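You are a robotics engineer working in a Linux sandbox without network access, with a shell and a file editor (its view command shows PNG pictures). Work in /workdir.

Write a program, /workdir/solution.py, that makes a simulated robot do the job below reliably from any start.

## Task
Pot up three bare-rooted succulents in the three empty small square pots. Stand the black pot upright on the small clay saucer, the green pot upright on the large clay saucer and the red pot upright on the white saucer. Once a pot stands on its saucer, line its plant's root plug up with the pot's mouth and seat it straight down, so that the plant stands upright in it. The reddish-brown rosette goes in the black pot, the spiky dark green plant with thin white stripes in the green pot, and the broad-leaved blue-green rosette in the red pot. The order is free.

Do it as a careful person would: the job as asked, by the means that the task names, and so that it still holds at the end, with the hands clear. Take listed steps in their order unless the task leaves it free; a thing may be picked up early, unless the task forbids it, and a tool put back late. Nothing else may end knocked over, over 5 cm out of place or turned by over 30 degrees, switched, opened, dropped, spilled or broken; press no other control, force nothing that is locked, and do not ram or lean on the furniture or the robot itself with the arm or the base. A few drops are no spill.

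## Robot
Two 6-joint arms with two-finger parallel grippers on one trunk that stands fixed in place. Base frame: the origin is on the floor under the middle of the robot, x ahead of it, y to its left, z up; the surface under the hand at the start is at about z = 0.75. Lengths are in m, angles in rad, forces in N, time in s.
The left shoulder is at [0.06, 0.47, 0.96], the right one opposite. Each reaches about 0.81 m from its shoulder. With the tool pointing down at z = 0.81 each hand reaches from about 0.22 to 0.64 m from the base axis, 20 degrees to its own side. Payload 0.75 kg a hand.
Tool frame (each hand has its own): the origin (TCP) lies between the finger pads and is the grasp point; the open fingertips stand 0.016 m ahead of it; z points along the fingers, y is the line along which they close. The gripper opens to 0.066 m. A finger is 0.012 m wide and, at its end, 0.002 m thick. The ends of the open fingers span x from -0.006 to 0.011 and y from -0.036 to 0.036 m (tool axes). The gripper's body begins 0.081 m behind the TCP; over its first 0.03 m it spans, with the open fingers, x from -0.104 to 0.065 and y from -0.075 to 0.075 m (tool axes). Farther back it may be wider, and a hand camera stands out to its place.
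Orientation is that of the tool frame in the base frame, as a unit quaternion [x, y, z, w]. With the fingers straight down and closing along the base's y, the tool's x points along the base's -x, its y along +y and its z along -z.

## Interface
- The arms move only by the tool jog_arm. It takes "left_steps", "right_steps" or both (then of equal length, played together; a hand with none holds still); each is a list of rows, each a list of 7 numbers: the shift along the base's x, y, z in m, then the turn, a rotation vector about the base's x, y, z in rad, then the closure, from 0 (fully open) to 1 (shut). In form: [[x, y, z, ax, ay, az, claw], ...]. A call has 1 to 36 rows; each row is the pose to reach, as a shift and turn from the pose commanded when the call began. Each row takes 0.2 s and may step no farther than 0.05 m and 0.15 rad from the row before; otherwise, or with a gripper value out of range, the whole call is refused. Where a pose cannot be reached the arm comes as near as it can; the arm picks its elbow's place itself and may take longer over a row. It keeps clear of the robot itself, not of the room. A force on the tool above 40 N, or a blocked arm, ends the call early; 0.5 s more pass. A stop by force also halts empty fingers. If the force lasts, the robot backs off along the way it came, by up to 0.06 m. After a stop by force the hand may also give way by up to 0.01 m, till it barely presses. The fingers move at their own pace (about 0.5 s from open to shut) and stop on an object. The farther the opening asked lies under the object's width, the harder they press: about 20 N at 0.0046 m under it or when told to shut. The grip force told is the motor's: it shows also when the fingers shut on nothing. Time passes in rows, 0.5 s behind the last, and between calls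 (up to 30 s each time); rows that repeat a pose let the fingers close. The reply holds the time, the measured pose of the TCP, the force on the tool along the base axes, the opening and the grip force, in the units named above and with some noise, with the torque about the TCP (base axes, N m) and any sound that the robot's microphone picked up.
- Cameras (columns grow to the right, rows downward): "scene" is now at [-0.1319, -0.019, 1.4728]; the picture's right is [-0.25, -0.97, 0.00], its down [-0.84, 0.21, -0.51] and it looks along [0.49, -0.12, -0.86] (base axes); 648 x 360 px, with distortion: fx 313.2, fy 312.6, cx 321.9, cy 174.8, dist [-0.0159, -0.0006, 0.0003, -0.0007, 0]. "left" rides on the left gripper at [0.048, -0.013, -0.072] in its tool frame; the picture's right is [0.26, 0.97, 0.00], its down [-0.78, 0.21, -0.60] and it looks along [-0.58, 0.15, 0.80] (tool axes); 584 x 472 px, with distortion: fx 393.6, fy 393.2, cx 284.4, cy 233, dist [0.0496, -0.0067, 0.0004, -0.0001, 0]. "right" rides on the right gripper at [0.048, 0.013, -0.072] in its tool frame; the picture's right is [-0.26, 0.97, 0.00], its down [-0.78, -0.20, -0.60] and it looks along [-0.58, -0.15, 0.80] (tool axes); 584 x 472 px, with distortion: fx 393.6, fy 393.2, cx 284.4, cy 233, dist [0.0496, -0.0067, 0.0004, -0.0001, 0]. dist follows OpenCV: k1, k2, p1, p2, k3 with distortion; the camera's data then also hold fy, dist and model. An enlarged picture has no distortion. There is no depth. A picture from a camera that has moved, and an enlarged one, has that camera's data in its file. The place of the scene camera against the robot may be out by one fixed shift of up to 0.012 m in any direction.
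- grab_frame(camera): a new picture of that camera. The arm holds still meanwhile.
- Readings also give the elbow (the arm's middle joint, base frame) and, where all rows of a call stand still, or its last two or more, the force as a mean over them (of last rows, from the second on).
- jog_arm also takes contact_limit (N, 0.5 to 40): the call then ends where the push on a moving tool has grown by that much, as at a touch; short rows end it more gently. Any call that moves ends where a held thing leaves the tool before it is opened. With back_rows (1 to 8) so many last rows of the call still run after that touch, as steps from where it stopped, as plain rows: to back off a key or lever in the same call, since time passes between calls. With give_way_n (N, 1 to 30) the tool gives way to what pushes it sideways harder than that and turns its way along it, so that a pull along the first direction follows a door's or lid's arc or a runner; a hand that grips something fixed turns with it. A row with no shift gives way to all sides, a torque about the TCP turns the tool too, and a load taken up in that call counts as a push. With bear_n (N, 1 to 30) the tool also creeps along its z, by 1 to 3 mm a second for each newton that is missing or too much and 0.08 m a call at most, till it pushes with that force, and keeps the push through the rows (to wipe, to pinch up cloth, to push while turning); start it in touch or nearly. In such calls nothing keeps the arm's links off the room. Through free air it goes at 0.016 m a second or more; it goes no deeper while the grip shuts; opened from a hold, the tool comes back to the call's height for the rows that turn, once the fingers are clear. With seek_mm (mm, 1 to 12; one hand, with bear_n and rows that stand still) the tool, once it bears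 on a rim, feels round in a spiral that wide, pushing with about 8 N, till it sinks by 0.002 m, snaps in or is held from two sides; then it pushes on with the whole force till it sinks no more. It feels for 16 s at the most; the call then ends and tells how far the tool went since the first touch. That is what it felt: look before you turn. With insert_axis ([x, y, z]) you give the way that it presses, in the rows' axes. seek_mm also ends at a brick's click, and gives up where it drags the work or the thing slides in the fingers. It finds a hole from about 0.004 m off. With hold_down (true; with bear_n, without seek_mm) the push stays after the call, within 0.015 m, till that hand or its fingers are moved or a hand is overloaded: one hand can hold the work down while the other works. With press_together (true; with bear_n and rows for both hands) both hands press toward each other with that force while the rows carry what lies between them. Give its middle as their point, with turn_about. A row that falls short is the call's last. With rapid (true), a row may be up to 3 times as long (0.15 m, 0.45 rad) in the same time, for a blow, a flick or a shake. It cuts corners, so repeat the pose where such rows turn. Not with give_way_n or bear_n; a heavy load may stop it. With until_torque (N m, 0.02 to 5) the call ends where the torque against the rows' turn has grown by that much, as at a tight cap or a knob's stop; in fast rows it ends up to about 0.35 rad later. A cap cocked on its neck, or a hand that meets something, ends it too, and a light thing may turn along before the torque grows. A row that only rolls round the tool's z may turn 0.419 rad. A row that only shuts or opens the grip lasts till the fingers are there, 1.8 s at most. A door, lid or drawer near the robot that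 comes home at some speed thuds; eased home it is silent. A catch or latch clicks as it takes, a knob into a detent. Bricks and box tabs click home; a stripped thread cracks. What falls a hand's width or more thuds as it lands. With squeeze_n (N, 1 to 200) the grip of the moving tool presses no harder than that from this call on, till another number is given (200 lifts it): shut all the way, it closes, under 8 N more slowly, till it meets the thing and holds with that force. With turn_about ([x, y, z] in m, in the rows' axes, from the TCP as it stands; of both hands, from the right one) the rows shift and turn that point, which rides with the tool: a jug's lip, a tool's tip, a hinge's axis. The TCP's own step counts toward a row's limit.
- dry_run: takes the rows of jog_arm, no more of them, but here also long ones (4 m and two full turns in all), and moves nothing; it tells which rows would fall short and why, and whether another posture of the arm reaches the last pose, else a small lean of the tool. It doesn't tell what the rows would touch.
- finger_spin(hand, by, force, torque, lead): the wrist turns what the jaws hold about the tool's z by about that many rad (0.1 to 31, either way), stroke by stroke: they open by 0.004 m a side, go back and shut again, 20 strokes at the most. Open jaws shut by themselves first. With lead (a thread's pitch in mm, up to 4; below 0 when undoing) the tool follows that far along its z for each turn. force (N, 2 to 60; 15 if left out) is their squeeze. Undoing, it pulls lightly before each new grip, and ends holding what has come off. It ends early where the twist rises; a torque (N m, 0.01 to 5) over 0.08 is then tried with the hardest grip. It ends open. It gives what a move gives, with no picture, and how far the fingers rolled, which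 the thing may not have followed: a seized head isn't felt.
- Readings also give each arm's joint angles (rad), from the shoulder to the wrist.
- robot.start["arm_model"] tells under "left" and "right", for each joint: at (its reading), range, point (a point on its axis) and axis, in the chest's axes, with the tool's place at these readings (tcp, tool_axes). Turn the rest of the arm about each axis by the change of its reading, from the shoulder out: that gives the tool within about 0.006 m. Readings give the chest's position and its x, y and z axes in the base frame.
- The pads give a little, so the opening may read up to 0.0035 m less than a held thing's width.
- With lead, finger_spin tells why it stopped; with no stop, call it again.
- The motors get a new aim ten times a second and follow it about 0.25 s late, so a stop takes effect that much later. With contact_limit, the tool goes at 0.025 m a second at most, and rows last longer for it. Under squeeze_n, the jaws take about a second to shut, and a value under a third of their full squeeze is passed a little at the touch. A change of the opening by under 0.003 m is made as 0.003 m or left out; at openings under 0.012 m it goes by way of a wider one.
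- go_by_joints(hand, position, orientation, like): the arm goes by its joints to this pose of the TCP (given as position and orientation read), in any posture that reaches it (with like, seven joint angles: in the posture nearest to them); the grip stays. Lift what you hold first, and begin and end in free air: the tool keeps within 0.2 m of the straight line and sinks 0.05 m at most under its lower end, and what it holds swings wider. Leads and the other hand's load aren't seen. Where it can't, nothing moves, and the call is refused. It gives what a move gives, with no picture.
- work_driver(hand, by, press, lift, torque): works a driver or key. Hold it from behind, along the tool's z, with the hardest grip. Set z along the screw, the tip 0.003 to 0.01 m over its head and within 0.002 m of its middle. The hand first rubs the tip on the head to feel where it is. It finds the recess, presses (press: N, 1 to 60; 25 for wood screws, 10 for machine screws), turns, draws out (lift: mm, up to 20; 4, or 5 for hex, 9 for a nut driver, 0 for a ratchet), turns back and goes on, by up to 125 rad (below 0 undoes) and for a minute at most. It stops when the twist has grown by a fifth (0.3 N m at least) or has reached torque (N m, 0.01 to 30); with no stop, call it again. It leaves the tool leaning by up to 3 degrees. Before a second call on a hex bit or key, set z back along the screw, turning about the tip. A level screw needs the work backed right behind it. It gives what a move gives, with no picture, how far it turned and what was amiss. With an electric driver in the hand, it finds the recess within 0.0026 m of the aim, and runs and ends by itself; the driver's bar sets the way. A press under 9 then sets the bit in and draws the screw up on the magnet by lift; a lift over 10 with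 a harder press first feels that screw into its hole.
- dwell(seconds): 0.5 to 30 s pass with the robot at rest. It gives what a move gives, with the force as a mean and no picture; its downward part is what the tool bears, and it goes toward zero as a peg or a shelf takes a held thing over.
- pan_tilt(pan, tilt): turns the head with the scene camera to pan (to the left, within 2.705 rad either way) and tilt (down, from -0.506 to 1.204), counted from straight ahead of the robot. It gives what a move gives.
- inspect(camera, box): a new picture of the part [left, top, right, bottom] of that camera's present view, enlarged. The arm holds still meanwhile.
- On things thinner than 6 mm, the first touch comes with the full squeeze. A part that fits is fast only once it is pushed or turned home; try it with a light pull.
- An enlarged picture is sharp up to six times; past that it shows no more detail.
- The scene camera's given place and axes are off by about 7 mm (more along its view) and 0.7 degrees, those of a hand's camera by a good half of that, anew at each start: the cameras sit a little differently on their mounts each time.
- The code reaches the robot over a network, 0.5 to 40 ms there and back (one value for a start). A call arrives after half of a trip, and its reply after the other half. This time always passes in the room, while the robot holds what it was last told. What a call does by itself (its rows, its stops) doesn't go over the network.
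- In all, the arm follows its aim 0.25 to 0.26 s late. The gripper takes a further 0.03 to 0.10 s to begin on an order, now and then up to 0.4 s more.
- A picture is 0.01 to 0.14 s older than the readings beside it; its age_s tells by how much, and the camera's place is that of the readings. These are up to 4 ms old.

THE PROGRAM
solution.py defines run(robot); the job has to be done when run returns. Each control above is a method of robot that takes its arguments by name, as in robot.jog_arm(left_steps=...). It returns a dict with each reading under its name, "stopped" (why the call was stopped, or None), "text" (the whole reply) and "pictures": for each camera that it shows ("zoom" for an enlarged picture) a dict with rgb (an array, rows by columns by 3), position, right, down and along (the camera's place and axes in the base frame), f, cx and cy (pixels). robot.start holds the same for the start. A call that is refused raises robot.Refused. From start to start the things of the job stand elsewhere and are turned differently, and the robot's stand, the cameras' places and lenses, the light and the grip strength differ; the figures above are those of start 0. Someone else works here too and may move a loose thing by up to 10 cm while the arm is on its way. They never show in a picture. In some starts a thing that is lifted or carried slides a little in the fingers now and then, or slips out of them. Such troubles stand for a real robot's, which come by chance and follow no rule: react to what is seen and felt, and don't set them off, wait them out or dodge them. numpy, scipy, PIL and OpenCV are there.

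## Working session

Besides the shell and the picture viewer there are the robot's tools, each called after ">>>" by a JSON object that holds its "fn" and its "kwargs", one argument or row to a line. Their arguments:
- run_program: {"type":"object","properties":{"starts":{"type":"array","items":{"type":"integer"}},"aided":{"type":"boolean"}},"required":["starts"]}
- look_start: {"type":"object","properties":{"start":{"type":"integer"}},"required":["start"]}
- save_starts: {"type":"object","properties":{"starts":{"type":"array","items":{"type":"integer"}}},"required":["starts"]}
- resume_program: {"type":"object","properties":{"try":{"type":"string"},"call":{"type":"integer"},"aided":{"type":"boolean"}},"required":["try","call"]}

Start 0 reads:
time_s: 0.0
left_position: [0.3471, 0.0685, 0.9856]
left_orientation: [0.001, 1.0, 0.005, -0.004]
left_wrist_force: [0.7, 0.0, -0.2]
left_wrist_torque: [0.0, 0.0, 0.0]
left_gripper_width: 0.066
left_finger_force: 0.0
left_joint angles: [0.949, 0.503, 0.0, 1.098, 0.002, 1.555, 0.946]
left_elbow: [0.1741, 0.3099, 1.1938]
right_position: [0.42, -0.3339, 1.0387]
right_orientation: [-0.001, 1.0, -0.001, -0.004]
right_wrist_force: [0.6, -0.3, -0.7]
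right_wrist_torque: [-0.01, 0.05, -0.01]
right_gripper_width: 0.066
right_finger_force: 0.1
right_joint angles: [0.361, 0.093, 0.0, 1.527, 0.002, 1.531, 0.358]
right_elbow: [0.1409, -0.439, 1.2531]
chest position: [-0.0, 0.0001, 0.9599]
chest axes: [[1.0, 0.0, 0.0], [0.0, 1.0, 0.0], [0.0, 0.0, 1.0]]
head pan, tilt: [-0.248, 1.038]
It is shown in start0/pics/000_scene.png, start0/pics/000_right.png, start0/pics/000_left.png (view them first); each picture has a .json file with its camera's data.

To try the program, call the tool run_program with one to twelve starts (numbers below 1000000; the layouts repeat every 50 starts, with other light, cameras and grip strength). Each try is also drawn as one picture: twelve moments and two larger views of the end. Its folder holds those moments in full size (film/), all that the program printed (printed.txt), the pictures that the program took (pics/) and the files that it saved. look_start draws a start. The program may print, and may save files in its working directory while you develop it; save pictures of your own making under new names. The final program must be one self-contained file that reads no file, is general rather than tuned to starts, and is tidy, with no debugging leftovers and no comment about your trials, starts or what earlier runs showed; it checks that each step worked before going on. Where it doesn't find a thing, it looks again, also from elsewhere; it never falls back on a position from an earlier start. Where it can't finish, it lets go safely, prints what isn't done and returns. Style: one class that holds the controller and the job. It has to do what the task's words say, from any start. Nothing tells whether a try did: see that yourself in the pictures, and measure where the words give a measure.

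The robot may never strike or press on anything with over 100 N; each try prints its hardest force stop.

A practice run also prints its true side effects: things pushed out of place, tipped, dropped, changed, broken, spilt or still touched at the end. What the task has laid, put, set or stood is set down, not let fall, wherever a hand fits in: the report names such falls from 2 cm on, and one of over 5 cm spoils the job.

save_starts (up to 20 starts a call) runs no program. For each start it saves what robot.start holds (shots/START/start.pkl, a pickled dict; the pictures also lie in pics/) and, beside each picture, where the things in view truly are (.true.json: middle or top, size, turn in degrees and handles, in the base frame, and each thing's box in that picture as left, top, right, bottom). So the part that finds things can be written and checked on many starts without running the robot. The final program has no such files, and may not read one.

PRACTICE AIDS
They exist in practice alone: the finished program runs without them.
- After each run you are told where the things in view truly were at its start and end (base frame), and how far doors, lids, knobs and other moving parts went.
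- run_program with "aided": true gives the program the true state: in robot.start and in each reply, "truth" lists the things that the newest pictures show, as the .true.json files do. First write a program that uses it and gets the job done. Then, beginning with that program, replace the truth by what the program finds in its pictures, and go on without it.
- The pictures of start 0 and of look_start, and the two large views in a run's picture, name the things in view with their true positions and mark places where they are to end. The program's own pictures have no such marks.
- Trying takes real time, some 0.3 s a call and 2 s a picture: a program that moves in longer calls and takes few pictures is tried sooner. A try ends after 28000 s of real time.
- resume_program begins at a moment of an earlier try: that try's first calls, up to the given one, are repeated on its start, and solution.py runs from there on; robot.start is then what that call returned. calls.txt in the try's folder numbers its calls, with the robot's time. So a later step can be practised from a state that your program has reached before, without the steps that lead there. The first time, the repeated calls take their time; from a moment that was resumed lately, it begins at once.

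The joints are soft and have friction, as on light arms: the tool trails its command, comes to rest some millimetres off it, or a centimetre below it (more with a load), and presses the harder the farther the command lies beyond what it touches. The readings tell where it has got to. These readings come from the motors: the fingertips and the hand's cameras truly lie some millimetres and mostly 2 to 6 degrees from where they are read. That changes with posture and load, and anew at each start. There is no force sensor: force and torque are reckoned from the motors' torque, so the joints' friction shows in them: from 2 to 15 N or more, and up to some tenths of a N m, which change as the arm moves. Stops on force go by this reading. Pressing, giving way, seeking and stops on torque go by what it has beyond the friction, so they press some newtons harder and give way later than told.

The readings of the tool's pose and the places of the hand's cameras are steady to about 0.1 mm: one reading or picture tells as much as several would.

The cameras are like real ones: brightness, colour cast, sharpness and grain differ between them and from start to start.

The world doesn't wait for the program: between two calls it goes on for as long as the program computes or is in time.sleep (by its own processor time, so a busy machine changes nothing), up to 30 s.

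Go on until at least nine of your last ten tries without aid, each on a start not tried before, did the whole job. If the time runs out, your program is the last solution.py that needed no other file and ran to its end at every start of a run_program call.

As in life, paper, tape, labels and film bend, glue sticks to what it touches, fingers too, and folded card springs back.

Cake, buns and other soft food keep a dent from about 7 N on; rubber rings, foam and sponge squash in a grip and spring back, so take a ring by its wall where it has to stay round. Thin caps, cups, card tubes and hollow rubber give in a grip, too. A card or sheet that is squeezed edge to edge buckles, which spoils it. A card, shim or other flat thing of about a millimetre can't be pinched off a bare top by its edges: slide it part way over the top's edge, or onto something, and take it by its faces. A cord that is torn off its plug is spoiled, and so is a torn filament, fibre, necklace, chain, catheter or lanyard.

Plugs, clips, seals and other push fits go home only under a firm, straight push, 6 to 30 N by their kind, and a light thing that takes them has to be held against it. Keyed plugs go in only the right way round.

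```bash
cd /workdir; ls -laR . | head -50; for f in start0/pics/*.json; do echo $f; cat $f; echo; done; nproc; free -g; python3 -c "import cv2, scipy, numpy; print(cv2.__version__, scipy.__version__, numpy.__version__)"; pip list 2>/dev/null
```

```text
.:
total 16
drwxr-xr-x  4 agent agent 4096 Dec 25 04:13 .
drwxr-xr-x 22 root  root  4096 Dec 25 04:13 ..
drwxr-xr-x  2 agent agent 4096 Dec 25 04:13 pics
drwxr-xr-x  3 agent agent 4096 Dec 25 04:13 start0

./pics:
total 8
drwxr-xr-x 2 agent agent 4096 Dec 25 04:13 .
drwxr-xr-x 4 agent agent 4096 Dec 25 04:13 ..

./start0:
total 12
drwxr-xr-x 3 agent agent 4096 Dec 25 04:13 .
drwxr-xr-x 4 agent agent 4096 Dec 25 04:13 ..
drwxr-xr-x 2 agent agent 4096 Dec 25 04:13 pics

./start0/pics:
total 1140
drwxr-xr-x 2 agent agent   4096 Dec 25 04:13 .
drwxr-xr-x 3 agent agent   4096 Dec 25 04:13 ..
-rw-r--r-- 1 agent agent    273 Jan  1  1970 000_left.json
-rw-r--r-- 1 agent agent 370932 Jan  1  1970 000_left.png
-rw-r--r-- 1 agent agent    280 Jan  1  1970 000_right.json
-rw-r--r-- 1 agent agent 378078 Jan  1  1970 000_right.png
-rw-r--r-- 1 agent agent    280 Jan  1  1970 000_scene.json
-rw-r--r-- 1 agent agent 392909 Jan  1  1970 000_scene.png
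start0/pics/000_left.json
{"position": [0.3011, 0.0548, 1.057], "right": [-0.2546, 0.967, 0.0113], "down": [0.7802, 0.1985, 0.5931], "along": [0.5713, 0.1598, -0.805], "f": 393.6, "cx": 284.4, "cy": 233.0, "fy": 393.2, "dist": [0.0496, -0.0067, 0.0004, -0.0001, 0], "model": "radial", "age_s": 0.04}
start0/pics/000_right.json
{"position": [0.3728, -0.3214, 1.1118], "right": [0.2536, 0.9672, -0.0039], "down": [0.7803, -0.2022, 0.5918], "along": [0.5717, -0.1532, -0.8061], "f": 393.6, "cx": 284.4, "cy": 233.0, "fy": 393.2, "dist": [0.0496, -0.0067, 0.0004, -0.0001, 0], "model": "radial", "age_s": 0.034}
start0/pics/000_scene.json
{"position": [-0.1319, -0.019, 1.4728], "right": [-0.2457, -0.9694, 0.0], "down": [-0.8353, 0.2117, -0.5074], "along": [0.4919, -0.1247, -0.8617], "f": 313.2, "cx": 321.9, "cy": 174.8, "fy": 312.6, "dist": [-0.0159, -0.0006, 0.0003, -0.0007, 0], "model": "radial", "age_s": 0.017}
2
               total        used        free      shared  buff/cache   available
Mem:               3           0           3           0           0           3
Swap:              0           0           0
4.12.0 1.16.1 2.3.5
```

View /workdir/start0/pics/000_scene.png

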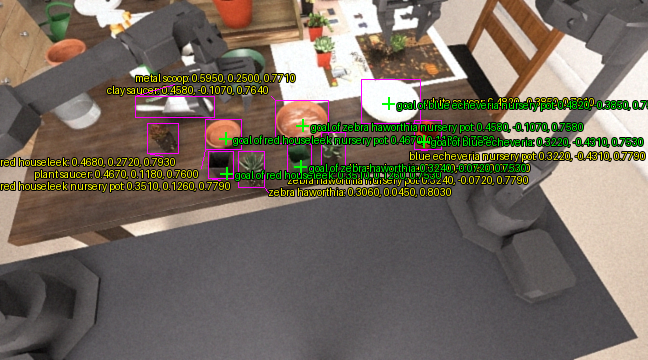

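View /workdir/start0/pics/000_right.png

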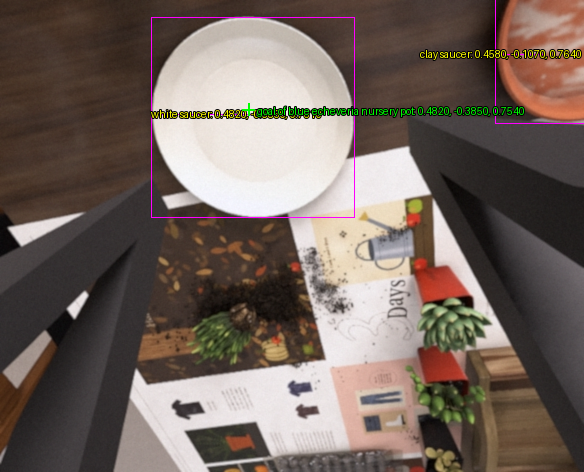

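View /workdir/start0/pics/000_left.png

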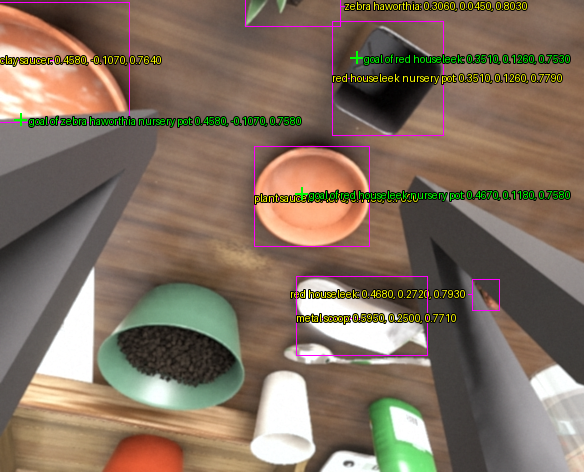

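>>> {"fn": "save_starts", "kwargs": {
  "starts": [0,1,2,3,4,5,6,7,8,9,10,11,12,13,14,15,16,17,18,19]
}}

```text
shots/0: start.pkl, pics/000_scene.true.json, pics/000_right.true.json, pics/000_left.true.json
shots/1: start.pkl, pics/000_scene.true.json, pics/000_right.true.json, pics/000_left.true.json
shots/2: start.pkl, pics/000_scene.true.json, pics/000_right.true.json, pics/000_left.true.json
shots/3: start.pkl, pics/000_scene.true.json, pics/000_right.true.json, pics/000_left.true.json
shots/4: start.pkl, pics/000_scene.true.json, pics/000_right.true.json, pics/000_left.true.json
shots/5: start.pkl, pics/000_scene.true.json, pics/000_right.true.json, pics/000_left.true.json
shots/6: start.pkl, pics/000_scene.true.json, pics/000_right.true.json, pics/000_left.true.json
shots/7: start.pkl, pics/000_scene.true.json, pics/000_right.true.json, pics/000_left.true.json
shots/8: start.pkl, pics/000_scene.true.json, pics/000_right.true.json, pics/000_left.true.json
shots/9: start.pkl, pics/000_scene.true.json, pics/000_right.true.json, pics/000_left.true.json
shots/10: start.pkl, pics/000_scene.true.json, pics/000_right.true.json, pics/000_left.true.json
shots/11: start.pkl, pics/000_scene.true.json, pics/000_right.true.json, pics/000_left.true.json
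shots/12: start.pkl, pics/000_scene.true.json, pics/000_right.true.json, pics/000_left.true.json
shots/13: start.pkl, pics/000_scene.true.json, pics/000_right.true.json, pics/000_left.true.json
shots/14: start.pkl, pics/000_scene.true.json, pics/000_right.true.json, pics/000_left.true.json
shots/15: start.pkl, pics/000_scene.true.json, pics/000_right.true.json, pics/000_left.true.json
shots/16: start.pkl, pics/000_scene.true.json, pics/000_right.true.json, pics/000_left.true.json
shots/17: start.pkl, pics/000_scene.true.json, pics/000_right.true.json, pics/000_left.true.json
shots/18: start.pkl, pics/000_scene.true.json, pics/000_right.true.json, pics/000_left.true.json
shots/19: start.pkl, pics/000_scene.true.json, pics/000_right.true.json, pics/000_left.true.json
```

```bash
cd /workdir; ls shots/0 shots/0/pics; cat shots/0/pics/000_scene.true.json; echo; python3 -c "
import pickle
d=pickle.load(open('shots/0/start.pkl','rb'))
for k,v in d.items():
    if k=='pictures':
        for c,p in v.items():
            print(c,{kk:(vv.shape if hasattr(vv,'shape') else vv) for kk,vv in p.items()})
    else: print(k,':',v)
"
```

```text
shots/0:
pics
start.pkl

shots/0/pics:
000_left.json
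000_left.png
000_left.true.json
000_right.json
000_right.png
000_right.true.json
000_scene.json
000_scene.png
000_scene.true.json
{"time_s": 0.0, "things": [{"name": "red houseleek nursery pot", "centre": [0.351, 0.126, 0.779], "size": [0.051, 0.051, 0.058], "yaw": -12.0, "tilt": 0, "foot_top_z": [0.75, 0.808], "box": [208, 151, 233, 178]}, {"name": "pot saucer", "top": [0.467, 0.118, 0.758], "size": [0.061, 0.061], "yaw": -85.0}, {"name": "zebra haworthia nursery pot", "centre": [0.324, -0.072, 0.779], "size": [0.051, 0.051, 0.058], "yaw": -172.0, "tilt": 0, "foot_top_z": [0.75, 0.808], "box": [287, 144, 311, 173]}, {"name": "clay saucer", "top": [0.458, -0.107, 0.758], "size": [0.094, 0.094], "yaw": 88.0}, {"name": "blue echeveria nursery pot", "centre": [0.322, -0.431, 0.779], "size": [0.051, 0.051, 0.058], "yaw": -140.0, "tilt": 0, "foot_top_z": [0.75, 0.808], "box": [414, 120, 441, 149]}, {"name": "saucer", "top": [0.482, -0.385, 0.754], "size": [0.102, 0.102], "yaw": 101.0}, {"name": "red houseleek", "centre": [0.468, 0.272, 0.793], "size": [0.052, 0.055, 0.086], "yaw": -145.0, "tilt": 0, "foot_top_z": [0.75, 0.836], "box": [147, 123, 178, 153]}, {"name": "pot spare", "top": [0.351, 0.126, 0.753], "size": [0.037, 0.037], "yaw": -12.0}, {"name": "zebra haworthia", "centre": [0.306, 0.045, 0.803], "size": [0.063, 0.061, 0.106], "yaw": -12.0, "tilt": 0, "foot_top_z": [0.75, 0.856], "box": [238, 151, 264, 187]}, {"name": "pot spare", "top": [0.324, -0.072, 0.753], "size": [0.037, 0.037], "yaw": -172.0}, {"name": "blue echeveria", "centre": [0.309, -0.158, 0.797], "size": [0.07, 0.056, 0.094], "yaw": -30.0, "tilt": 0, "foot_top_z": [0.75, 0.844], "box": [321, 132, 345, 171]}, {"name": "pot red", "top": [0.322, -0.431, 0.753], "size": [0.037, 0.037], "yaw": -140.0}, {"name":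 "plant saucer", "centre": [0.467, 0.118, 0.76], "size": [0.1, 0.1, 0.02], "yaw": -85.0, "tilt": 0, "foot_top_z": [0.75, 0.77], "box": [205, 119, 241, 149]}, {"name": "white saucer", "centre": [0.482, -0.385, 0.761], "size": [0.179, 0.176, 0.022], "yaw": 101.0, "tilt": 0, "foot_top_z": [0.75, 0.772], "box": [361, 79, 420, 123]}, {"name": "clay saucer", "centre": [0.458, -0.107, 0.764], "size": [0.15, 0.15, 0.028], "yaw": 88.0, "tilt": 0, "foot_top_z": [0.75, 0.778], "box": [275, 100, 328, 143]}, {"name": "metal scoop", "centre": [0.595, 0.25, 0.771], "size": [0.219, 0.075, 0.041], "yaw": 82.0, "tilt": 0, "foot_top_z": [0.75, 0.791], "handles": [[0.603, 0.315, 0.775]], "box": [135, 96, 214, 117]}]}
stopped : None
text : time_s: 0.0
left_position: [0.3471, 0.0685, 0.9856]
left_orientation: [0.001, 1.0, 0.005, -0.004]
left_wrist_force: [0.7, 0.0, -0.2]
left_wrist_torque: [0.0, 0.0, 0.0]
left_gripper_width: 0.066
left_finger_force: 0.0
left_joint angles: [0.949, 0.503, 0.0, 1.098, 0.002, 1.555, 0.946]
left_elbow: [0.1741, 0.3099, 1.1938]
right_position: [0.42, -0.3339, 1.0387]
right_orientation: [-0.001, 1.0, -0.001, -0.004]
right_wrist_force: [0.6, -0.3, -0.7]
right_wrist_torque: [-0.01, 0.05, -0.01]
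right_gripper_width: 0.066
right_finger_force: 0.1
right_joint angles: [0.361, 0.093, 0.0, 1.527, 0.002, 1.531, 0.358]
right_elbow: [0.1409, -0.439, 1.2531]
chest position: [-0.0, 0.0001, 0.9599]
chest axes: [[1.0, 0.0, 0.0], [0.0, 1.0, 0.0], [0.0, 0.0, 1.0]]
head pan, tilt: [-0.248, 1.038]
time_s : 0.0
left_position : [0.3471, 0.0685, 0.9856]
left_orientation : [0.001, 1.0, 0.005, -0.004]
left_wrist_force : [0.7, 0.0, -0.2]
left_wrist_torque : [0.0, 0.0, 0.0]
left_gripper_width : 0.066
left_finger_force : 0.0
left_joint angles : [0.949, 0.503, 0.0, 1.098, 0.002, 1.555, 0.946]
left_elbow : [0.1741, 0.3099, 1.1938]
right_position : [0.42, -0.3339, 1.0387]
right_orientation : [-0.001, 1.0, -0.001, -0.004]
right_wrist_force : [0.6, -0.3, -0.7]
right_wrist_torque : [-0.01, 0.05, -0.01]
right_gripper_width : 0.066
right_finger_force : 0.1
right_joint angles : [0.361, 0.093, 0.0, 1.527, 0.002, 1.531, 0.358]
right_elbow : [0.1409, -0.439, 1.2531]
chest position : [-0.0, 0.0001, 0.9599]
chest axes : [[1.0, 0.0, 0.0], [0.0, 1.0, 0.0], [0.0, 0.0, 1.0]]
head pan, tilt : [-0.248, 1.038]
scene {'position': (3,), 'right': (3,), 'down': (3,), 'along': (3,), 'f': 313.2, 'cx': 321.9, 'cy': 174.8, 'fy': 312.6, 'dist': (5,), 'model': 'radial', 'age_s': 0.017, 'rgb': (360, 648, 3)}
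right {'position': (3,), 'right': (3,), 'down': (3,), 'along': (3,), 'f': 393.6, 'cx': 284.4, 'cy': 233.0, 'fy': 393.2, 'dist': (5,), 'model': 'radial', 'age_s': 0.034, 'rgb': (472, 584, 3)}
left {'position': (3,), 'right': (3,), 'down': (3,), 'along': (3,), 'f': 393.6, 'cx': 284.4, 'cy': 233.0, 'fy': 393.2, 'dist': (5,), 'model': 'radial', 'age_s': 0.04, 'rgb': (472, 584, 3)}
arm_model : {'left': {'at': [0.94928, 0.50213, 0.0, 1.09851, 0.00157, 1.55456, 0.94684], 'range': [[-3.05433, 3.05433], [-1.81514, 1.22173], [0.0, 0.0], [0.03491, 3.10669], [-3.05433, 3.05433], [-1.8326, 2.19911], [-3.05433, 3.05433]], 'point': [[0.06, 0.47, -0.048], [0.06, 0.47, 0.0], [0.06, 0.47, 0.0], [0.1745, 0.3102, 0.2343], [0.2909, 0.1477, 0.2284], [0.3491, 0.0664, 0.2254], [0.3481, 0.0675, 0.1206]], 'axis': [[0.0, 0.0, -1.0], [0.813, 0.5823, 0.0], [0.0, 0.0, 0.0], [0.813, 0.5823, 0.0], [-0.582, 0.8126, 0.0298], [0.813, 0.5823, -0.0015], [0.0092, -0.0102, 0.9999]], 'slides': [False, False, False, False, False, False, False], 'tcp': [0.3473, 0.0684, 0.0256], 'tool_axes': [[-1.0, 0.0016, 0.0084], [0.0017, 0.9999, 0.0102], [-0.0084, 0.0102, -0.9999]]}, 'right': {'at': [0.36128, 0.09268, 0.0, 1.52699, 0.00122, 1.531, 0.35814], 'range': [[-3.05433, 3.05433], [-1.81514, 1.22173], [0.0, 0.0], [0.03491, 3.10669], [-3.05433, 3.05433], [-1.8326, 2.19911], [-3.05433, 3.05433]], 'point': [[0.06, -0.47, -0.0481], [0.06, -0.47, 0.0], [0.06, -0.47, 0.0], [0.1414, -0.4392, 0.2932], [0.3283, -0.3686, 0.2834], [0.4217, -0.3333, 0.2785], [0.4208, -0.3336, 0.1738]], 'axis': [[0.0, 0.0, 1.0], [-0.3534, 0.9355, 0.0], [0.0, 0.0, 0.0], [-0.3534, 0.9355, 0.0], [0.9344, 0.353, -0.0489], [-0.3533, 0.9355, 0.0012], [-0.009, -0.0022, -1.0]], 'slides': [False, False, False, False, False, False, False], 'tcp': [0.42, -0.3338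, 0.0788], 'tool_axes': [[-1.0, -0.0022, 0.0082], [-0.0022, 1.0, -0.0021], [-0.0082, -0.0022, -1.0]]}}
```

```bash
cd /workdir; mkdir -p tmp; cat > tmp/mont.py <<'E'
import pickle,sys,cv2,numpy as np
def load(s): return pickle.load(open(f'shots/{s}/start.pkl','rb'))
for k in range(0,20,6):
    ims=[load(s)['pictures']['scene']['rgb'] for s in range(k,min(k+6,20))]
    while len(ims)<6: ims.append(ims[0]*0)
    m=np.vstack([np.hstack(ims[i:i+2]) for i in (0,2,4)])
    cv2.imwrite(f'tmp/m{k}.png',m[...,::-1])
E
python3 tmp/mont.py
python3 - <<'E'
import json,pickle
for s in range(20):
    t=json.load(open(f'/workdir/shots/{s}/pics/000_scene.true.json'))['things']
    d=pickle.load(open(f'/workdir/shots/{s}/start.pkl','rb'))
    print('---',s,d['left_position'],d['right_position'],d['head pan, tilt'],d['pictures']['scene']['position'],d['chest position'])
    for x in t:
        if 'centre' in x: print('   ',x['name'],x['centre'],x['size'],x['yaw'],x['tilt'],x['foot_top_z'])
E
```

```text
--- 0 [0.3471, 0.0685, 0.9856] [0.42, -0.3339, 1.0387] [-0.248, 1.038] [-0.1319 -0.019   1.4728] [-0.0, 0.0001, 0.9599]
    red houseleek nursery pot [0.351, 0.126, 0.779] [0.051, 0.051, 0.058] -12.0 0 [0.75, 0.808]
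    zebra haworthia nursery pot [0.324, -0.072, 0.779] [0.051, 0.051, 0.058] -172.0 0 [0.75, 0.808]
    blue echeveria nursery pot [0.322, -0.431, 0.779] [0.051, 0.051, 0.058] -140.0 0 [0.75, 0.808]
    red houseleek [0.468, 0.272, 0.793] [0.052, 0.055, 0.086] -145.0 0 [0.75, 0.836]
    zebra haworthia [0.306, 0.045, 0.803] [0.063, 0.061, 0.106] -12.0 0 [0.75, 0.856]
    blue echeveria [0.309, -0.158, 0.797] [0.07, 0.056, 0.094] -30.0 0 [0.75, 0.844]
    plant saucer [0.467, 0.118, 0.76] [0.1, 0.1, 0.02] -85.0 0 [0.75, 0.77]
    white saucer [0.482, -0.385, 0.761] [0.179, 0.176, 0.022] 101.0 0 [0.75, 0.772]
    clay saucer [0.458, -0.107, 0.764] [0.15, 0.15, 0.028] 88.0 0 [0.75, 0.778]
    metal scoop [0.595, 0.25, 0.771] [0.219, 0.075, 0.041] 82.0 0 [0.75, 0.791]
--- 1 [0.343, 0.0886, 1.0223] [0.3842, -0.3091, 1.0977] [0.066, 0.902] [-0.1193  0.0059  1.4841] [0.0001, 0.0001, 0.96]
    red houseleek nursery pot [0.435, 0.073, 0.779] [0.051, 0.051, 0.058] 113.0 0 [0.75, 0.808]
    zebra haworthia nursery pot [0.347, -0.112, 0.779] [0.051, 0.051, 0.058] -100.0 0 [0.75, 0.808]
    blue echeveria nursery pot [0.417, -0.448, 0.779] [0.051, 0.051, 0.058] -150.0 0 [0.75, 0.808]
    red houseleek [0.5, 0.337, 0.793] [0.052, 0.055, 0.086] 133.0 0 [0.75, 0.836]
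    zebra haworthia [0.352, 0.04, 0.803] [0.063, 0.061, 0.106] -104.0 0 [0.75, 0.856]
    blue echeveria [0.354, -0.256, 0.797] [0.07, 0.056, 0.094] 18.0 0 [0.75, 0.844]
    plant saucer [0.491, 0.184, 0.76] [0.1, 0.1, 0.02] -14.0 0 [0.75, 0.77]
    clay saucer [0.51, -0.05, 0.764] [0.15, 0.15, 0.028] -90.0 0 [0.75, 0.778]
    white saucer [0.521, -0.243, 0.761] [0.179, 0.176, 0.022] 94.0 0 [0.75, 0.772]
    metal scoop [0.645, 0.25, 0.771] [0.219, 0.075, 0.041] 82.0 0 [0.75, 0.791]
--- 2 [0.283, 0.0642, 1.0595] [0.3328, -0.254, 1.059] [0.14, 1.119] [-0.137   0.01    1.4668] [0.0001, 0.0002, 0.96]
    red houseleek nursery pot [0.307, 0.126, 0.779] [0.051, 0.051, 0.058] 152.0 0 [0.75, 0.808]
    zebra haworthia nursery pot [0.3, -0.112, 0.779] [0.051, 0.051, 0.058] 56.0 0 [0.75, 0.808]
    blue echeveria nursery pot [0.333, -0.41, 0.779] [0.051, 0.051, 0.058] 18.0 0 [0.75, 0.808]
    red houseleek [0.293, 0.235, 0.793] [0.052, 0.055, 0.086] -174.0 0 [0.75, 0.836]
    zebra haworthia [0.308, -0.011, 0.803] [0.063, 0.061, 0.106] -70.0 0 [0.75, 0.856]
    blue echeveria [0.305, -0.272, 0.797] [0.07, 0.056, 0.094] -84.0 0 [0.75, 0.844]
    plant saucer [0.449, 0.098, 0.76] [0.1, 0.1, 0.02] 60.0 0 [0.75, 0.77]
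    white saucer [0.519, -0.352, 0.761] [0.179, 0.176, 0.022] -160.0 0 [0.75, 0.772]
    clay saucer [0.485, -0.087, 0.764] [0.15, 0.15, 0.028] 29.0 0 [0.75, 0.778]
--- 3 [0.3514, 0.0472, 1.0357] [0.3615, -0.2106, 1.0585] [0.049, 1.133] [-0.1378  0.0035  1.4658] [-0.0001, 0.0, 0.96]
    red houseleek nursery pot [0.344, 0.185, 0.779] [0.051, 0.051, 0.058] 22.0 0 [0.75, 0.808]
    zebra haworthia nursery pot [0.394, -0.206, 0.779] [0.051, 0.051, 0.058] 105.0 0 [0.75, 0.808]
    blue echeveria nursery pot [0.322, -0.401, 0.779] [0.051, 0.051, 0.058] -15.0 0 [0.75, 0.808]
    red houseleek [0.312, 0.316, 0.793] [0.052, 0.055, 0.086] 85.0 0 [0.75, 0.836]
    zebra haworthia [0.305, 0.013, 0.803] [0.063, 0.061, 0.106] -176.0 0 [0.75, 0.856]
    blue echeveria [0.304, -0.179, 0.797] [0.07, 0.056, 0.094] -67.0 0 [0.75, 0.844]
    clay saucer [0.474, -0.06, 0.764] [0.15, 0.15, 0.028] 175.0 0 [0.75, 0.778]
    white saucer [0.481, -0.386, 0.761] [0.179, 0.176, 0.022] 96.0 0 [0.75, 0.772]
    plant saucer [0.445, 0.278, 0.76] [0.1, 0.1, 0.02] 5.0 0 [0.75, 0.77]
    metal scoop [0.595, 0.25, 0.771] [0.219, 0.075, 0.041] 82.0 0 [0.75, 0.791]
--- 4 [0.3512, 0.0418, 0.985] [0.4053, -0.2779, 1.0417] [-0.059, 0.981] [-0.1251 -0.0049  1.4774] [0.0001, -0.0001, 0.9599]
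    red houseleek nursery pot [0.283, 0.076, 0.779] [0.051, 0.051, 0.058] 20.0 0 [0.75, 0.808]
    zebra haworthia nursery pot [0.272, -0.105, 0.779] [0.051, 0.051, 0.058] -81.0 0 [0.75, 0.808]
    blue echeveria nursery pot [0.353, -0.452, 0.779] [0.051, 0.051, 0.058] -70.0 0 [0.75, 0.808]
    red houseleek [0.288, 0.31, 0.793] [0.052, 0.055, 0.086] 73.0 0 [0.75, 0.836]
    zebra haworthia [0.268, -0.019, 0.803] [0.063, 0.061, 0.106] -94.0 0 [0.75, 0.856]
    blue echeveria [0.251, -0.207, 0.797] [0.07, 0.056, 0.094] 175.0 0 [0.75, 0.844]
    plant saucer [0.412, 0.138, 0.76] [0.1, 0.1, 0.02] -85.0 0 [0.75, 0.77]
    clay saucer [0.433, -0.07, 0.764] [0.15, 0.15, 0.028] 115.0 0 [0.75, 0.778]
    white saucer [0.395, -0.288, 0.761] [0.179, 0.176, 0.022] -91.0 0 [0.75, 0.772]
    metal scoop [0.545, 0.2, 0.771] [0.219, 0.075, 0.041] 82.0 0 [0.75, 0.791]
    green echeveria [0.655, -0.281, 0.801] [0.072, 0.078, 0.096] -89.0 0 [0.753, 0.849]
--- 5 [0.3756, 0.1846, 1.0157] [0.33, -0.1271, 1.0552] [-0.014, 1.082] [-1.3320e-01 -1.0000e-03  1.4694e+00] [-0.0, 0.0002, 0.9598]
    red houseleek nursery pot [0.248, 0.324, 0.779] [0.051, 0.051, 0.058] 62.0 0 [0.75, 0.808]
    zebra haworthia nursery pot [0.273, -0.031, 0.779] [0.051, 0.051, 0.058] 88.0 0 [0.75, 0.808]
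    blue echeveria nursery pot [0.342, -0.373, 0.779] [0.051, 0.051, 0.058] -7.0 0 [0.75, 0.808]
    red houseleek [0.265, 0.421, 0.793] [0.052, 0.055, 0.086] 163.0 0 [0.75, 0.836]
    zebra haworthia [0.294, 0.106, 0.803] [0.063, 0.061, 0.106] -62.0 0 [0.75, 0.856]
    blue echeveria [0.272, -0.14, 0.797] [0.07, 0.056, 0.094] 6.0 0 [0.75, 0.844]
    clay saucer [0.45, 0.05, 0.764] [0.15, 0.15, 0.028] -12.0 0 [0.75, 0.778]
    plant saucer [0.401, 0.34, 0.76] [0.1, 0.1, 0.02] 113.0 0 [0.75, 0.77]
    metal scoop [0.545, 0.3, 0.771] [0.219, 0.075, 0.041] 82.0 0 [0.75, 0.791]
    white saucer [0.444, -0.19, 0.761] [0.179, 0.176, 0.022] -14.0 0 [0.75, 0.772]
--- 6 [0.3418, 0.0903, 1.0181] [0.386, -0.2597, 1.0654] [-0.258, 0.96] [-0.1261 -0.0214  1.4791] [0.0, 0.0002, 0.96]
    red houseleek nursery pot [0.322, 0.17, 0.779] [0.051, 0.051, 0.058] -58.0 0 [0.75, 0.808]
    zebra haworthia nursery pot [0.308, -0.106, 0.779] [0.051, 0.051, 0.058] 11.0 0 [0.75, 0.808]
    blue echeveria nursery pot [0.299, -0.283, 0.779] [0.051, 0.051, 0.058] -171.0 0 [0.75, 0.808]
    red houseleek [0.418, 0.266, 0.793] [0.052, 0.055, 0.086] -57.0 0 [0.75, 0.836]
    zebra haworthia [0.317, -0.007, 0.803] [0.063, 0.061, 0.106] -139.0 0 [0.75, 0.856]
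    blue echeveria [0.318, -0.195, 0.797] [0.07, 0.056, 0.094] 120.0 0 [0.75, 0.844]
    plant saucer [0.457, 0.111, 0.76] [0.1, 0.1, 0.02] 116.0 0 [0.75, 0.77]
    clay saucer [0.46, -0.05, 0.764] [0.15, 0.15, 0.028] -90.0 0 [0.75, 0.778]
    white saucer [0.51, -0.255, 0.761] [0.179, 0.176, 0.022] -112.0 0 [0.75, 0.772]
    metal scoop [0.595, 0.25, 0.771] [0.219, 0.075, 0.041] 82.0 0 [0.75, 0.791]
    green echeveria [0.705, -0.231, 0.801] [0.072, 0.078, 0.096] -89.0 0 [0.753, 0.849]
--- 7 [0.3421, 0.0914, 1.0313] [0.3723, -0.1906, 1.0264] [-0.042, 0.951] [-0.1227 -0.0035  1.4798] [-0.0, 0.0, 0.96]
    red houseleek nursery pot [0.368, 0.178, 0.779] [0.051, 0.051, 0.058] -170.0 0 [0.75, 0.808]
    zebra haworthia nursery pot [0.308, -0.111, 0.779] [0.051, 0.051, 0.058] -80.0 0 [0.75, 0.808]
    blue echeveria nursery pot [0.319, -0.363, 0.779] [0.051, 0.051, 0.058] 152.0 0 [0.75, 0.808]
    red houseleek [0.346, 0.41, 0.793] [0.052, 0.055, 0.086] 169.0 0 [0.75, 0.836]
    zebra haworthia [0.342, 0.002, 0.803] [0.063, 0.061, 0.106] 179.0 0 [0.75, 0.856]
    blue echeveria [0.299, -0.213, 0.797] [0.07, 0.056, 0.094] -100.0 0 [0.75, 0.844]
    plant saucer [0.475, 0.14, 0.76] [0.1, 0.1, 0.02] -93.0 0 [0.75, 0.77]
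    clay saucer [0.498, -0.029, 0.764] [0.15, 0.15, 0.028] 3.0 0 [0.75, 0.778]
    white saucer [0.493, -0.366, 0.761] [0.179, 0.176, 0.022] -96.0 0 [0.75, 0.772]
    metal scoop [0.595, 0.25, 0.771] [0.219, 0.075, 0.041] 82.0 0 [0.75, 0.791]
--- 8 [0.2776, 0.0846, 1.0677] [0.3045, -0.1807, 1.0893] [-0.066, 0.78] [-0.1113 -0.0063  1.4953] [0.0001, -0.0002, 0.96]
    red houseleek nursery pot [0.353, 0.151, 0.779] [0.051, 0.051, 0.058] -101.0 0 [0.75, 0.808]
    zebra haworthia nursery pot [0.375, -0.089, 0.779] [0.051, 0.051, 0.058] 133.0 0 [0.75, 0.808]
    blue echeveria nursery pot [0.379, -0.39, 0.779] [0.051, 0.051, 0.058] -82.0 0 [0.75, 0.808]
    red houseleek [0.354, 0.306, 0.793] [0.052, 0.055, 0.086] -145.0 0 [0.75, 0.836]
    zebra haworthia [0.375, 0.05, 0.803] [0.063, 0.061, 0.106] 30.0 0 [0.75, 0.856]
    blue echeveria [0.353, -0.211, 0.797] [0.07, 0.056, 0.094] -43.0 0 [0.75, 0.844]
    plant saucer [0.49, 0.248, 0.76] [0.1, 0.1, 0.02] -87.0 0 [0.75, 0.77]
    clay saucer [0.538, -0.012, 0.764] [0.15, 0.15, 0.028] -16.0 0 [0.75, 0.778]
    white saucer [0.561, -0.305, 0.761] [0.179, 0.176, 0.022] -118.0 0 [0.75, 0.772]
--- 9 [0.284, 0.0605, 1.0485] [0.3098, -0.1722, 1.11] [-0.208, 0.885] [-0.1198 -0.0183  1.4856] [-0.0, -0.0002, 0.96]
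    red houseleek nursery pot [0.342, 0.169, 0.779] [0.051, 0.051, 0.058] -69.0 0 [0.75, 0.808]
    zebra haworthia nursery pot [0.323, -0.097, 0.779] [0.051, 0.051, 0.058] 167.0 0 [0.75, 0.808]
    blue echeveria nursery pot [0.306, -0.37, 0.779] [0.051, 0.051, 0.058] -58.0 0 [0.75, 0.808]
    red houseleek [0.313, 0.297, 0.793] [0.052, 0.055, 0.086] -102.0 0 [0.75, 0.836]
    zebra haworthia [0.31, -0.012, 0.803] [0.063, 0.061, 0.106] -104.0 0 [0.75, 0.856]
    blue echeveria [0.311, -0.226, 0.797] [0.07, 0.056, 0.094] 74.0 0 [0.75, 0.844]
    clay saucer [0.486, -0.033, 0.764] [0.15, 0.15, 0.028] -159.0 0 [0.75, 0.778]
    plant saucer [0.451, 0.248, 0.76] [0.1, 0.1, 0.02] 172.0 0 [0.75, 0.77]
    white saucer [0.509, -0.337, 0.761] [0.179, 0.176, 0.022] -150.0 0 [0.75, 0.772]
--- 10 [0.2817, 0.07, 1.0625] [0.3968, -0.3093, 1.036] [-0.288, 0.895] [-0.1222 -0.0251  1.4847] [-0.0, -0.0001, 0.96]
    red houseleek nursery pot [0.245, 0.165, 0.779] [0.051, 0.051, 0.058] 96.0 0 [0.75, 0.808]
    zebra haworthia nursery pot [0.269, -0.111, 0.779] [0.051, 0.051, 0.058] -50.0 0 [0.75, 0.808]
    blue echeveria nursery pot [0.373, -0.397, 0.779] [0.051, 0.051, 0.058] 12.0 0 [0.75, 0.808]
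    red houseleek [0.261, 0.293, 0.793] [0.052, 0.055, 0.086] 152.0 0 [0.75, 0.836]
    zebra haworthia [0.25, 0.028, 0.803] [0.063, 0.061, 0.106] -69.0 0 [0.75, 0.856]
    blue echeveria [0.26, -0.275, 0.797] [0.07, 0.056, 0.094] 163.0 0 [0.75, 0.844]
    white saucer [0.41, -0.25, 0.761] [0.179, 0.176, 0.022] -90.0 0 [0.75, 0.772]
    plant saucer [0.412, 0.201, 0.76] [0.1, 0.1, 0.02] 121.0 0 [0.75, 0.77]
    green echeveria [0.655, -0.231, 0.801] [0.072, 0.078, 0.096] -89.0 0 [0.753, 0.849]
    clay saucer [0.439, -0.043, 0.764] [0.15, 0.15, 0.028] -92.0 0 [0.75, 0.778]
--- 11 [0.2878, 0.0369, 1.0526] [0.3304, -0.2572, 1.0667] [-0.19, 0.822] [-0.1153 -0.0175  1.4914] [-0.0, -0.0001, 0.9601]
    red houseleek nursery pot [0.296, 0.077, 0.779] [0.051, 0.051, 0.058] 46.0 0 [0.75, 0.808]
    zebra haworthia nursery pot [0.296, -0.154, 0.779] [0.051, 0.051, 0.058] -179.0 0 [0.75, 0.808]
    blue echeveria nursery pot [0.318, -0.464, 0.779] [0.051, 0.051, 0.058] 16.0 0 [0.75, 0.808]
    red houseleek [0.361, 0.289, 0.793] [0.052, 0.055, 0.086] -36.0 0 [0.75, 0.836]
    zebra haworthia [0.309, -0.016, 0.803] [0.063, 0.061, 0.106] 73.0 0 [0.75, 0.856]
    blue echeveria [0.307, -0.247, 0.797] [0.07, 0.056, 0.094] -10.0 0 [0.75, 0.844]
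    plant saucer [0.435, 0.138, 0.76] [0.1, 0.1, 0.02] -96.0 0 [0.75, 0.77]
    clay saucer [0.473, -0.061, 0.764] [0.15, 0.15, 0.028] 154.0 0 [0.75, 0.778]
    white saucer [0.503, -0.314, 0.761] [0.179, 0.176, 0.022] -34.0 0 [0.75, 0.772]
    metal scoop [0.595, 0.2, 0.771] [0.219, 0.075, 0.041] 82.0 0 [0.75, 0.791]
--- 12 [0.3766, 0.1817, 0.9871] [0.3749, -0.1844, 1.014] [0.075, 1.056] [-0.1311  0.0057  1.4715] [-0.0001, 0.0001, 0.9599]
    red houseleek nursery pot [0.383, 0.156, 0.779] [0.051, 0.051, 0.058] 179.0 0 [0.75, 0.808]
    zebra haworthia nursery pot [0.374, -0.018, 0.779] [0.051, 0.051, 0.058] 115.0 0 [0.75, 0.808]
    blue echeveria nursery pot [0.359, -0.289, 0.779] [0.051, 0.051, 0.058] -72.0 0 [0.75, 0.808]
    red houseleek [0.448, 0.418, 0.793] [0.052, 0.055, 0.086] -174.0 0 [0.75, 0.836]
    zebra haworthia [0.372, 0.081, 0.803] [0.063, 0.061, 0.106] 4.0 0 [0.75, 0.856]
    blue echeveria [0.36, -0.131, 0.797] [0.07, 0.056, 0.094] 174.0 0 [0.75, 0.844]
    plant saucer [0.489, 0.199, 0.76] [0.1, 0.1, 0.02] 176.0 0 [0.75, 0.77]
    white saucer [0.532, -0.149, 0.761] [0.179, 0.176, 0.022] 179.0 0 [0.75, 0.772]
    clay saucer [0.551, 0.04, 0.764] [0.15, 0.15, 0.028] 173.0 0 [0.75, 0.778]
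    metal scoop [0.645, 0.3, 0.771] [0.219, 0.075, 0.041] 82.0 0 [0.75, 0.791]
--- 13 [0.3135, 0.1646, 1.0767] [0.3348, -0.1149, 1.0322] [0.106, 1.012] [-0.1279  0.0084  1.4748] [0.0003, -0.0, 0.9601]
    red houseleek nursery pot [0.341, 0.208, 0.779] [0.051, 0.051, 0.058] 91.0 0 [0.75, 0.808]
    zebra haworthia nursery pot [0.322, 0.009, 0.779] [0.051, 0.051, 0.058] -92.0 0 [0.75, 0.808]
    blue echeveria nursery pot [0.343, -0.232, 0.779] [0.051, 0.051, 0.058] -6.0 0 [0.75, 0.808]
    red houseleek [0.448, 0.331, 0.793] [0.052, 0.055, 0.086] 126.0 0 [0.75, 0.836]
    zebra haworthia [0.311, 0.108, 0.803] [0.063, 0.061, 0.106] -14.0 0 [0.75, 0.856]
    blue echeveria [0.298, -0.103, 0.797] [0.07, 0.056, 0.094] 73.0 0 [0.75, 0.844]
    white saucer [0.481, -0.218, 0.761] [0.179, 0.176, 0.022] 94.0 0 [0.75, 0.772]
    clay saucer [0.477, 0.003, 0.764] [0.15, 0.15, 0.028] -165.0 0 [0.75, 0.778]
    plant saucer [0.455, 0.184, 0.76] [0.1, 0.1, 0.02] 30.0 0 [0.75, 0.77]
    metal scoop [0.595, 0.3, 0.771] [0.219, 0.075, 0.041] 82.0 0 [0.75, 0.791]
--- 14 [0.386, 0.1621, 0.9865] [0.3718, -0.1918, 1.0322] [0.061, 1.119] [-0.1365  0.0043  1.4668] [0.0001, 0.0001, 0.9601]
    red houseleek nursery pot [0.383, 0.122, 0.779] [0.051, 0.051, 0.058] 129.0 0 [0.75, 0.808]
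    zebra haworthia nursery pot [0.27, -0.059, 0.779] [0.051, 0.051, 0.058] 4.0 0 [0.75, 0.808]
    blue echeveria nursery pot [0.257, -0.358, 0.779] [0.051, 0.051, 0.058] 167.0 0 [0.75, 0.808]
    red houseleek [0.285, 0.388, 0.793] [0.052, 0.055, 0.086] 81.0 0 [0.75, 0.836]
    zebra haworthia [0.258, 0.059, 0.803] [0.063, 0.061, 0.106] -138.0 0 [0.75, 0.856]
    blue echeveria [0.272, -0.22, 0.797] [0.07, 0.056, 0.094] -45.0 0 [0.75, 0.844]
    plant saucer [0.416, 0.26, 0.76] [0.1, 0.1, 0.02] -7.0 0 [0.75, 0.77]
    metal scoop [0.545, 0.25, 0.771] [0.219, 0.075, 0.041] 82.0 0 [0.75, 0.791]
    white saucer [0.454, -0.26, 0.761] [0.179, 0.176, 0.022] -4.0 0 [0.75, 0.772]
    clay saucer [0.44, -0.034, 0.764] [0.15, 0.15, 0.028] -23.0 0 [0.75, 0.778]
--- 15 [0.3505, 0.0482, 1.0218] [0.4345, -0.409, 1.0131] [-0.112, 0.843] [-0.1155 -0.0102  1.4895] [-0.0002, 0.0001, 0.96]
    red houseleek nursery pot [0.255, 0.08, 0.779] [0.051, 0.051, 0.058] -98.0 0 [0.75, 0.808]
    zebra haworthia nursery pot [0.365, -0.228, 0.779] [0.051, 0.051, 0.058] -35.0 0 [0.75, 0.808]
    blue echeveria nursery pot [0.257, -0.437, 0.779] [0.051, 0.051, 0.058] 162.0 0 [0.75, 0.808]
    red houseleek [0.261, 0.32, 0.793] [0.052, 0.055, 0.086] 63.0 0 [0.75, 0.836]
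    zebra haworthia [0.257, -0.037, 0.803] [0.063, 0.061, 0.106] 27.0 0 [0.75, 0.856]
    blue echeveria [0.264, -0.321, 0.797] [0.07, 0.056, 0.094] 177.0 0 [0.75, 0.844]
    white saucer [0.46, -0.403, 0.761] [0.179, 0.176, 0.022] -149.0 0 [0.75, 0.772]
    clay saucer [0.428, -0.04, 0.764] [0.15, 0.15, 0.028] 117.0 0 [0.75, 0.778]
    plant saucer [0.417, 0.197, 0.76] [0.1, 0.1, 0.02] 175.0 0 [0.75, 0.77]
    green echeveria [0.655, -0.281, 0.801] [0.072, 0.078, 0.096] -89.0 1 [0.753, 0.849]
    green echeveria nursery pot [0.658, -0.279, 0.779] [0.051, 0.051, 0.058] -89.0 0 [0.75, 0.809]
--- 16 [0.3228, 0.1459, 1.0095] [0.3851, -0.162, 0.9867] [0.25, 0.949] [-0.1251  0.0209  1.48  ] [0.0001, 0.0001, 0.96]
    red houseleek nursery pot [0.35, 0.166, 0.779] [0.051, 0.051, 0.058] -177.0 0 [0.75, 0.808]
    zebra haworthia nursery pot [0.314, -0.096, 0.779] [0.051, 0.051, 0.058] -164.0 0 [0.75, 0.808]
    blue echeveria nursery pot [0.322, -0.324, 0.779] [0.051, 0.051, 0.058] -80.0 0 [0.75, 0.808]
    red houseleek [0.327, 0.395, 0.793] [0.052, 0.055, 0.086] 115.0 0 [0.75, 0.836]
    zebra haworthia [0.344, 0.056, 0.803] [0.063, 0.061, 0.106] 113.0 0 [0.75, 0.856]
    blue echeveria [0.299, -0.226, 0.797] [0.07, 0.056, 0.094] -100.0 0 [0.75, 0.844]
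    white saucer [0.475, -0.205, 0.761] [0.179, 0.176, 0.022] 95.0 0 [0.75, 0.772]
    plant saucer [0.453, 0.217, 0.76] [0.1, 0.1, 0.02] 83.0 0 [0.75, 0.77]
    clay saucer [0.509, 0.003, 0.764] [0.15, 0.15, 0.028] 93.0 0 [0.75, 0.778]
    metal scoop [0.595, 0.25, 0.771] [0.219, 0.075, 0.041] 82.0 0 [0.75, 0.791]
    green echeveria [0.705, -0.231, 0.801] [0.072, 0.078, 0.096] -89.0 0 [0.753, 0.849]
--- 17 [0.3309, 0.127, 1.0087] [0.334, -0.1179, 0.9877] [0.047, 0.99] [-0.1257  0.0038  1.4767] [-0.0, 0.0002, 0.9601]
    red houseleek nursery pot [0.366, 0.202, 0.779] [0.051, 0.051, 0.058] -160.0 0 [0.75, 0.808]
    zebra haworthia nursery pot [0.246, -0.043, 0.779] [0.051, 0.051, 0.058] 13.0 0 [0.75, 0.808]
    blue echeveria nursery pot [0.259, -0.26, 0.779] [0.051, 0.051, 0.058] -120.0 0 [0.75, 0.808]
    red houseleek [0.272, 0.305, 0.793] [0.052, 0.055, 0.086] 25.0 0 [0.75, 0.836]
    zebra haworthia [0.306, 0.058, 0.803] [0.063, 0.061, 0.106] 52.0 0 [0.75, 0.856]
    blue echeveria [0.25, -0.151, 0.797] [0.07, 0.056, 0.094] -65.0 0 [0.75, 0.844]
    white saucer [0.435, -0.212, 0.761] [0.179, 0.176, 0.022] -12.0 0 [0.75, 0.772]
    clay saucer [0.452, 0.062, 0.764] [0.15, 0.15, 0.028] 90.0 0 [0.75, 0.778]
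    plant saucer [0.42, 0.305, 0.76] [0.1, 0.1, 0.02] -9.0 0 [0.75, 0.77]
    metal scoop [0.545, 0.3, 0.771] [0.219, 0.075, 0.041] 82.0 0 [0.75, 0.791]
    potting mix tub [0.625, 0.085, 0.785] [0.148, 0.148, 0.071] -90.0 0 [0.75, 0.821]
--- 18 [0.3515, 0.0447, 0.9857] [0.4301, -0.3985, 1.0749] [-0.283, 1.201] [-0.1463 -0.0176  1.4614] [0.0, -0.0001, 0.9601]
    red houseleek nursery pot [0.284, 0.122, 0.779] [0.051, 0.051, 0.058] 84.0 0 [0.75, 0.808]
    zebra haworthia nursery pot [0.276, -0.188, 0.779] [0.051, 0.051, 0.058] -101.0 0 [0.75, 0.808]
    blue echeveria nursery pot [0.326, -0.419, 0.779] [0.051, 0.051, 0.058] -3.0 0 [0.75, 0.808]
    red houseleek [0.254, 0.205, 0.793] [0.052, 0.055, 0.086] 110.0 0 [0.75, 0.836]
    zebra haworthia [0.304, -0.006, 0.803] [0.063, 0.061, 0.106] -156.0 0 [0.75, 0.856]
    blue echeveria [0.283, -0.31, 0.797] [0.07, 0.056, 0.094] 113.0 0 [0.75, 0.844]
    clay saucer [0.437, -0.02, 0.764] [0.15, 0.15, 0.028] -178.0 0 [0.75, 0.778]
    plant saucer [0.4, 0.251, 0.76] [0.1, 0.1, 0.02] 108.0 0 [0.75, 0.77]
    potting mix tub [0.625, 0.035, 0.785] [0.148, 0.148, 0.071] -90.0 0 [0.75, 0.821]
    metal scoop [0.545, 0.25, 0.771] [0.219, 0.075, 0.041] 82.0 0 [0.75, 0.791]
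--- 19 [0.3376, 0.1085, 1.0502] [0.3993, -0.1924, 0.9871] [0.271, 1.112] [-0.1383  0.0191  1.4674] [-0.0, 0.0001, 0.9599]
    red houseleek nursery pot [0.406, 0.182, 0.779] [0.051, 0.051, 0.058] 178.0 0 [0.75, 0.808]
    zebra haworthia nursery pot [0.387, -0.058, 0.779] [0.051, 0.051, 0.058] 6.0 0 [0.75, 0.808]
    blue echeveria nursery pot [0.466, -0.332, 0.779] [0.051, 0.051, 0.058] -177.0 0 [0.75, 0.808]
    red houseleek [0.425, 0.337, 0.793] [0.052, 0.055, 0.086] -10.0 0 [0.75, 0.836]
    zebra haworthia [0.35, 0.055, 0.803] [0.063, 0.061, 0.106] 103.0 0 [0.75, 0.856]
    blue echeveria [0.359, -0.287, 0.797] [0.07, 0.056, 0.094] -170.0 0 [0.75, 0.844]
    white saucer [0.51, -0.2, 0.761] [0.179, 0.176, 0.022] -90.0 0 [0.75, 0.772]
    clay saucer [0.532, 0.017, 0.764] [0.15, 0.15, 0.028] -21.0 0 [0.75, 0.778]
    plant saucer [0.521, 0.194, 0.76] [0.1, 0.1, 0.02] -87.0 0 [0.75, 0.77]
    green echeveria [0.755, -0.181, 0.801] [0.072, 0.078, 0.096] -89.0 0 [0.753, 0.849]
```

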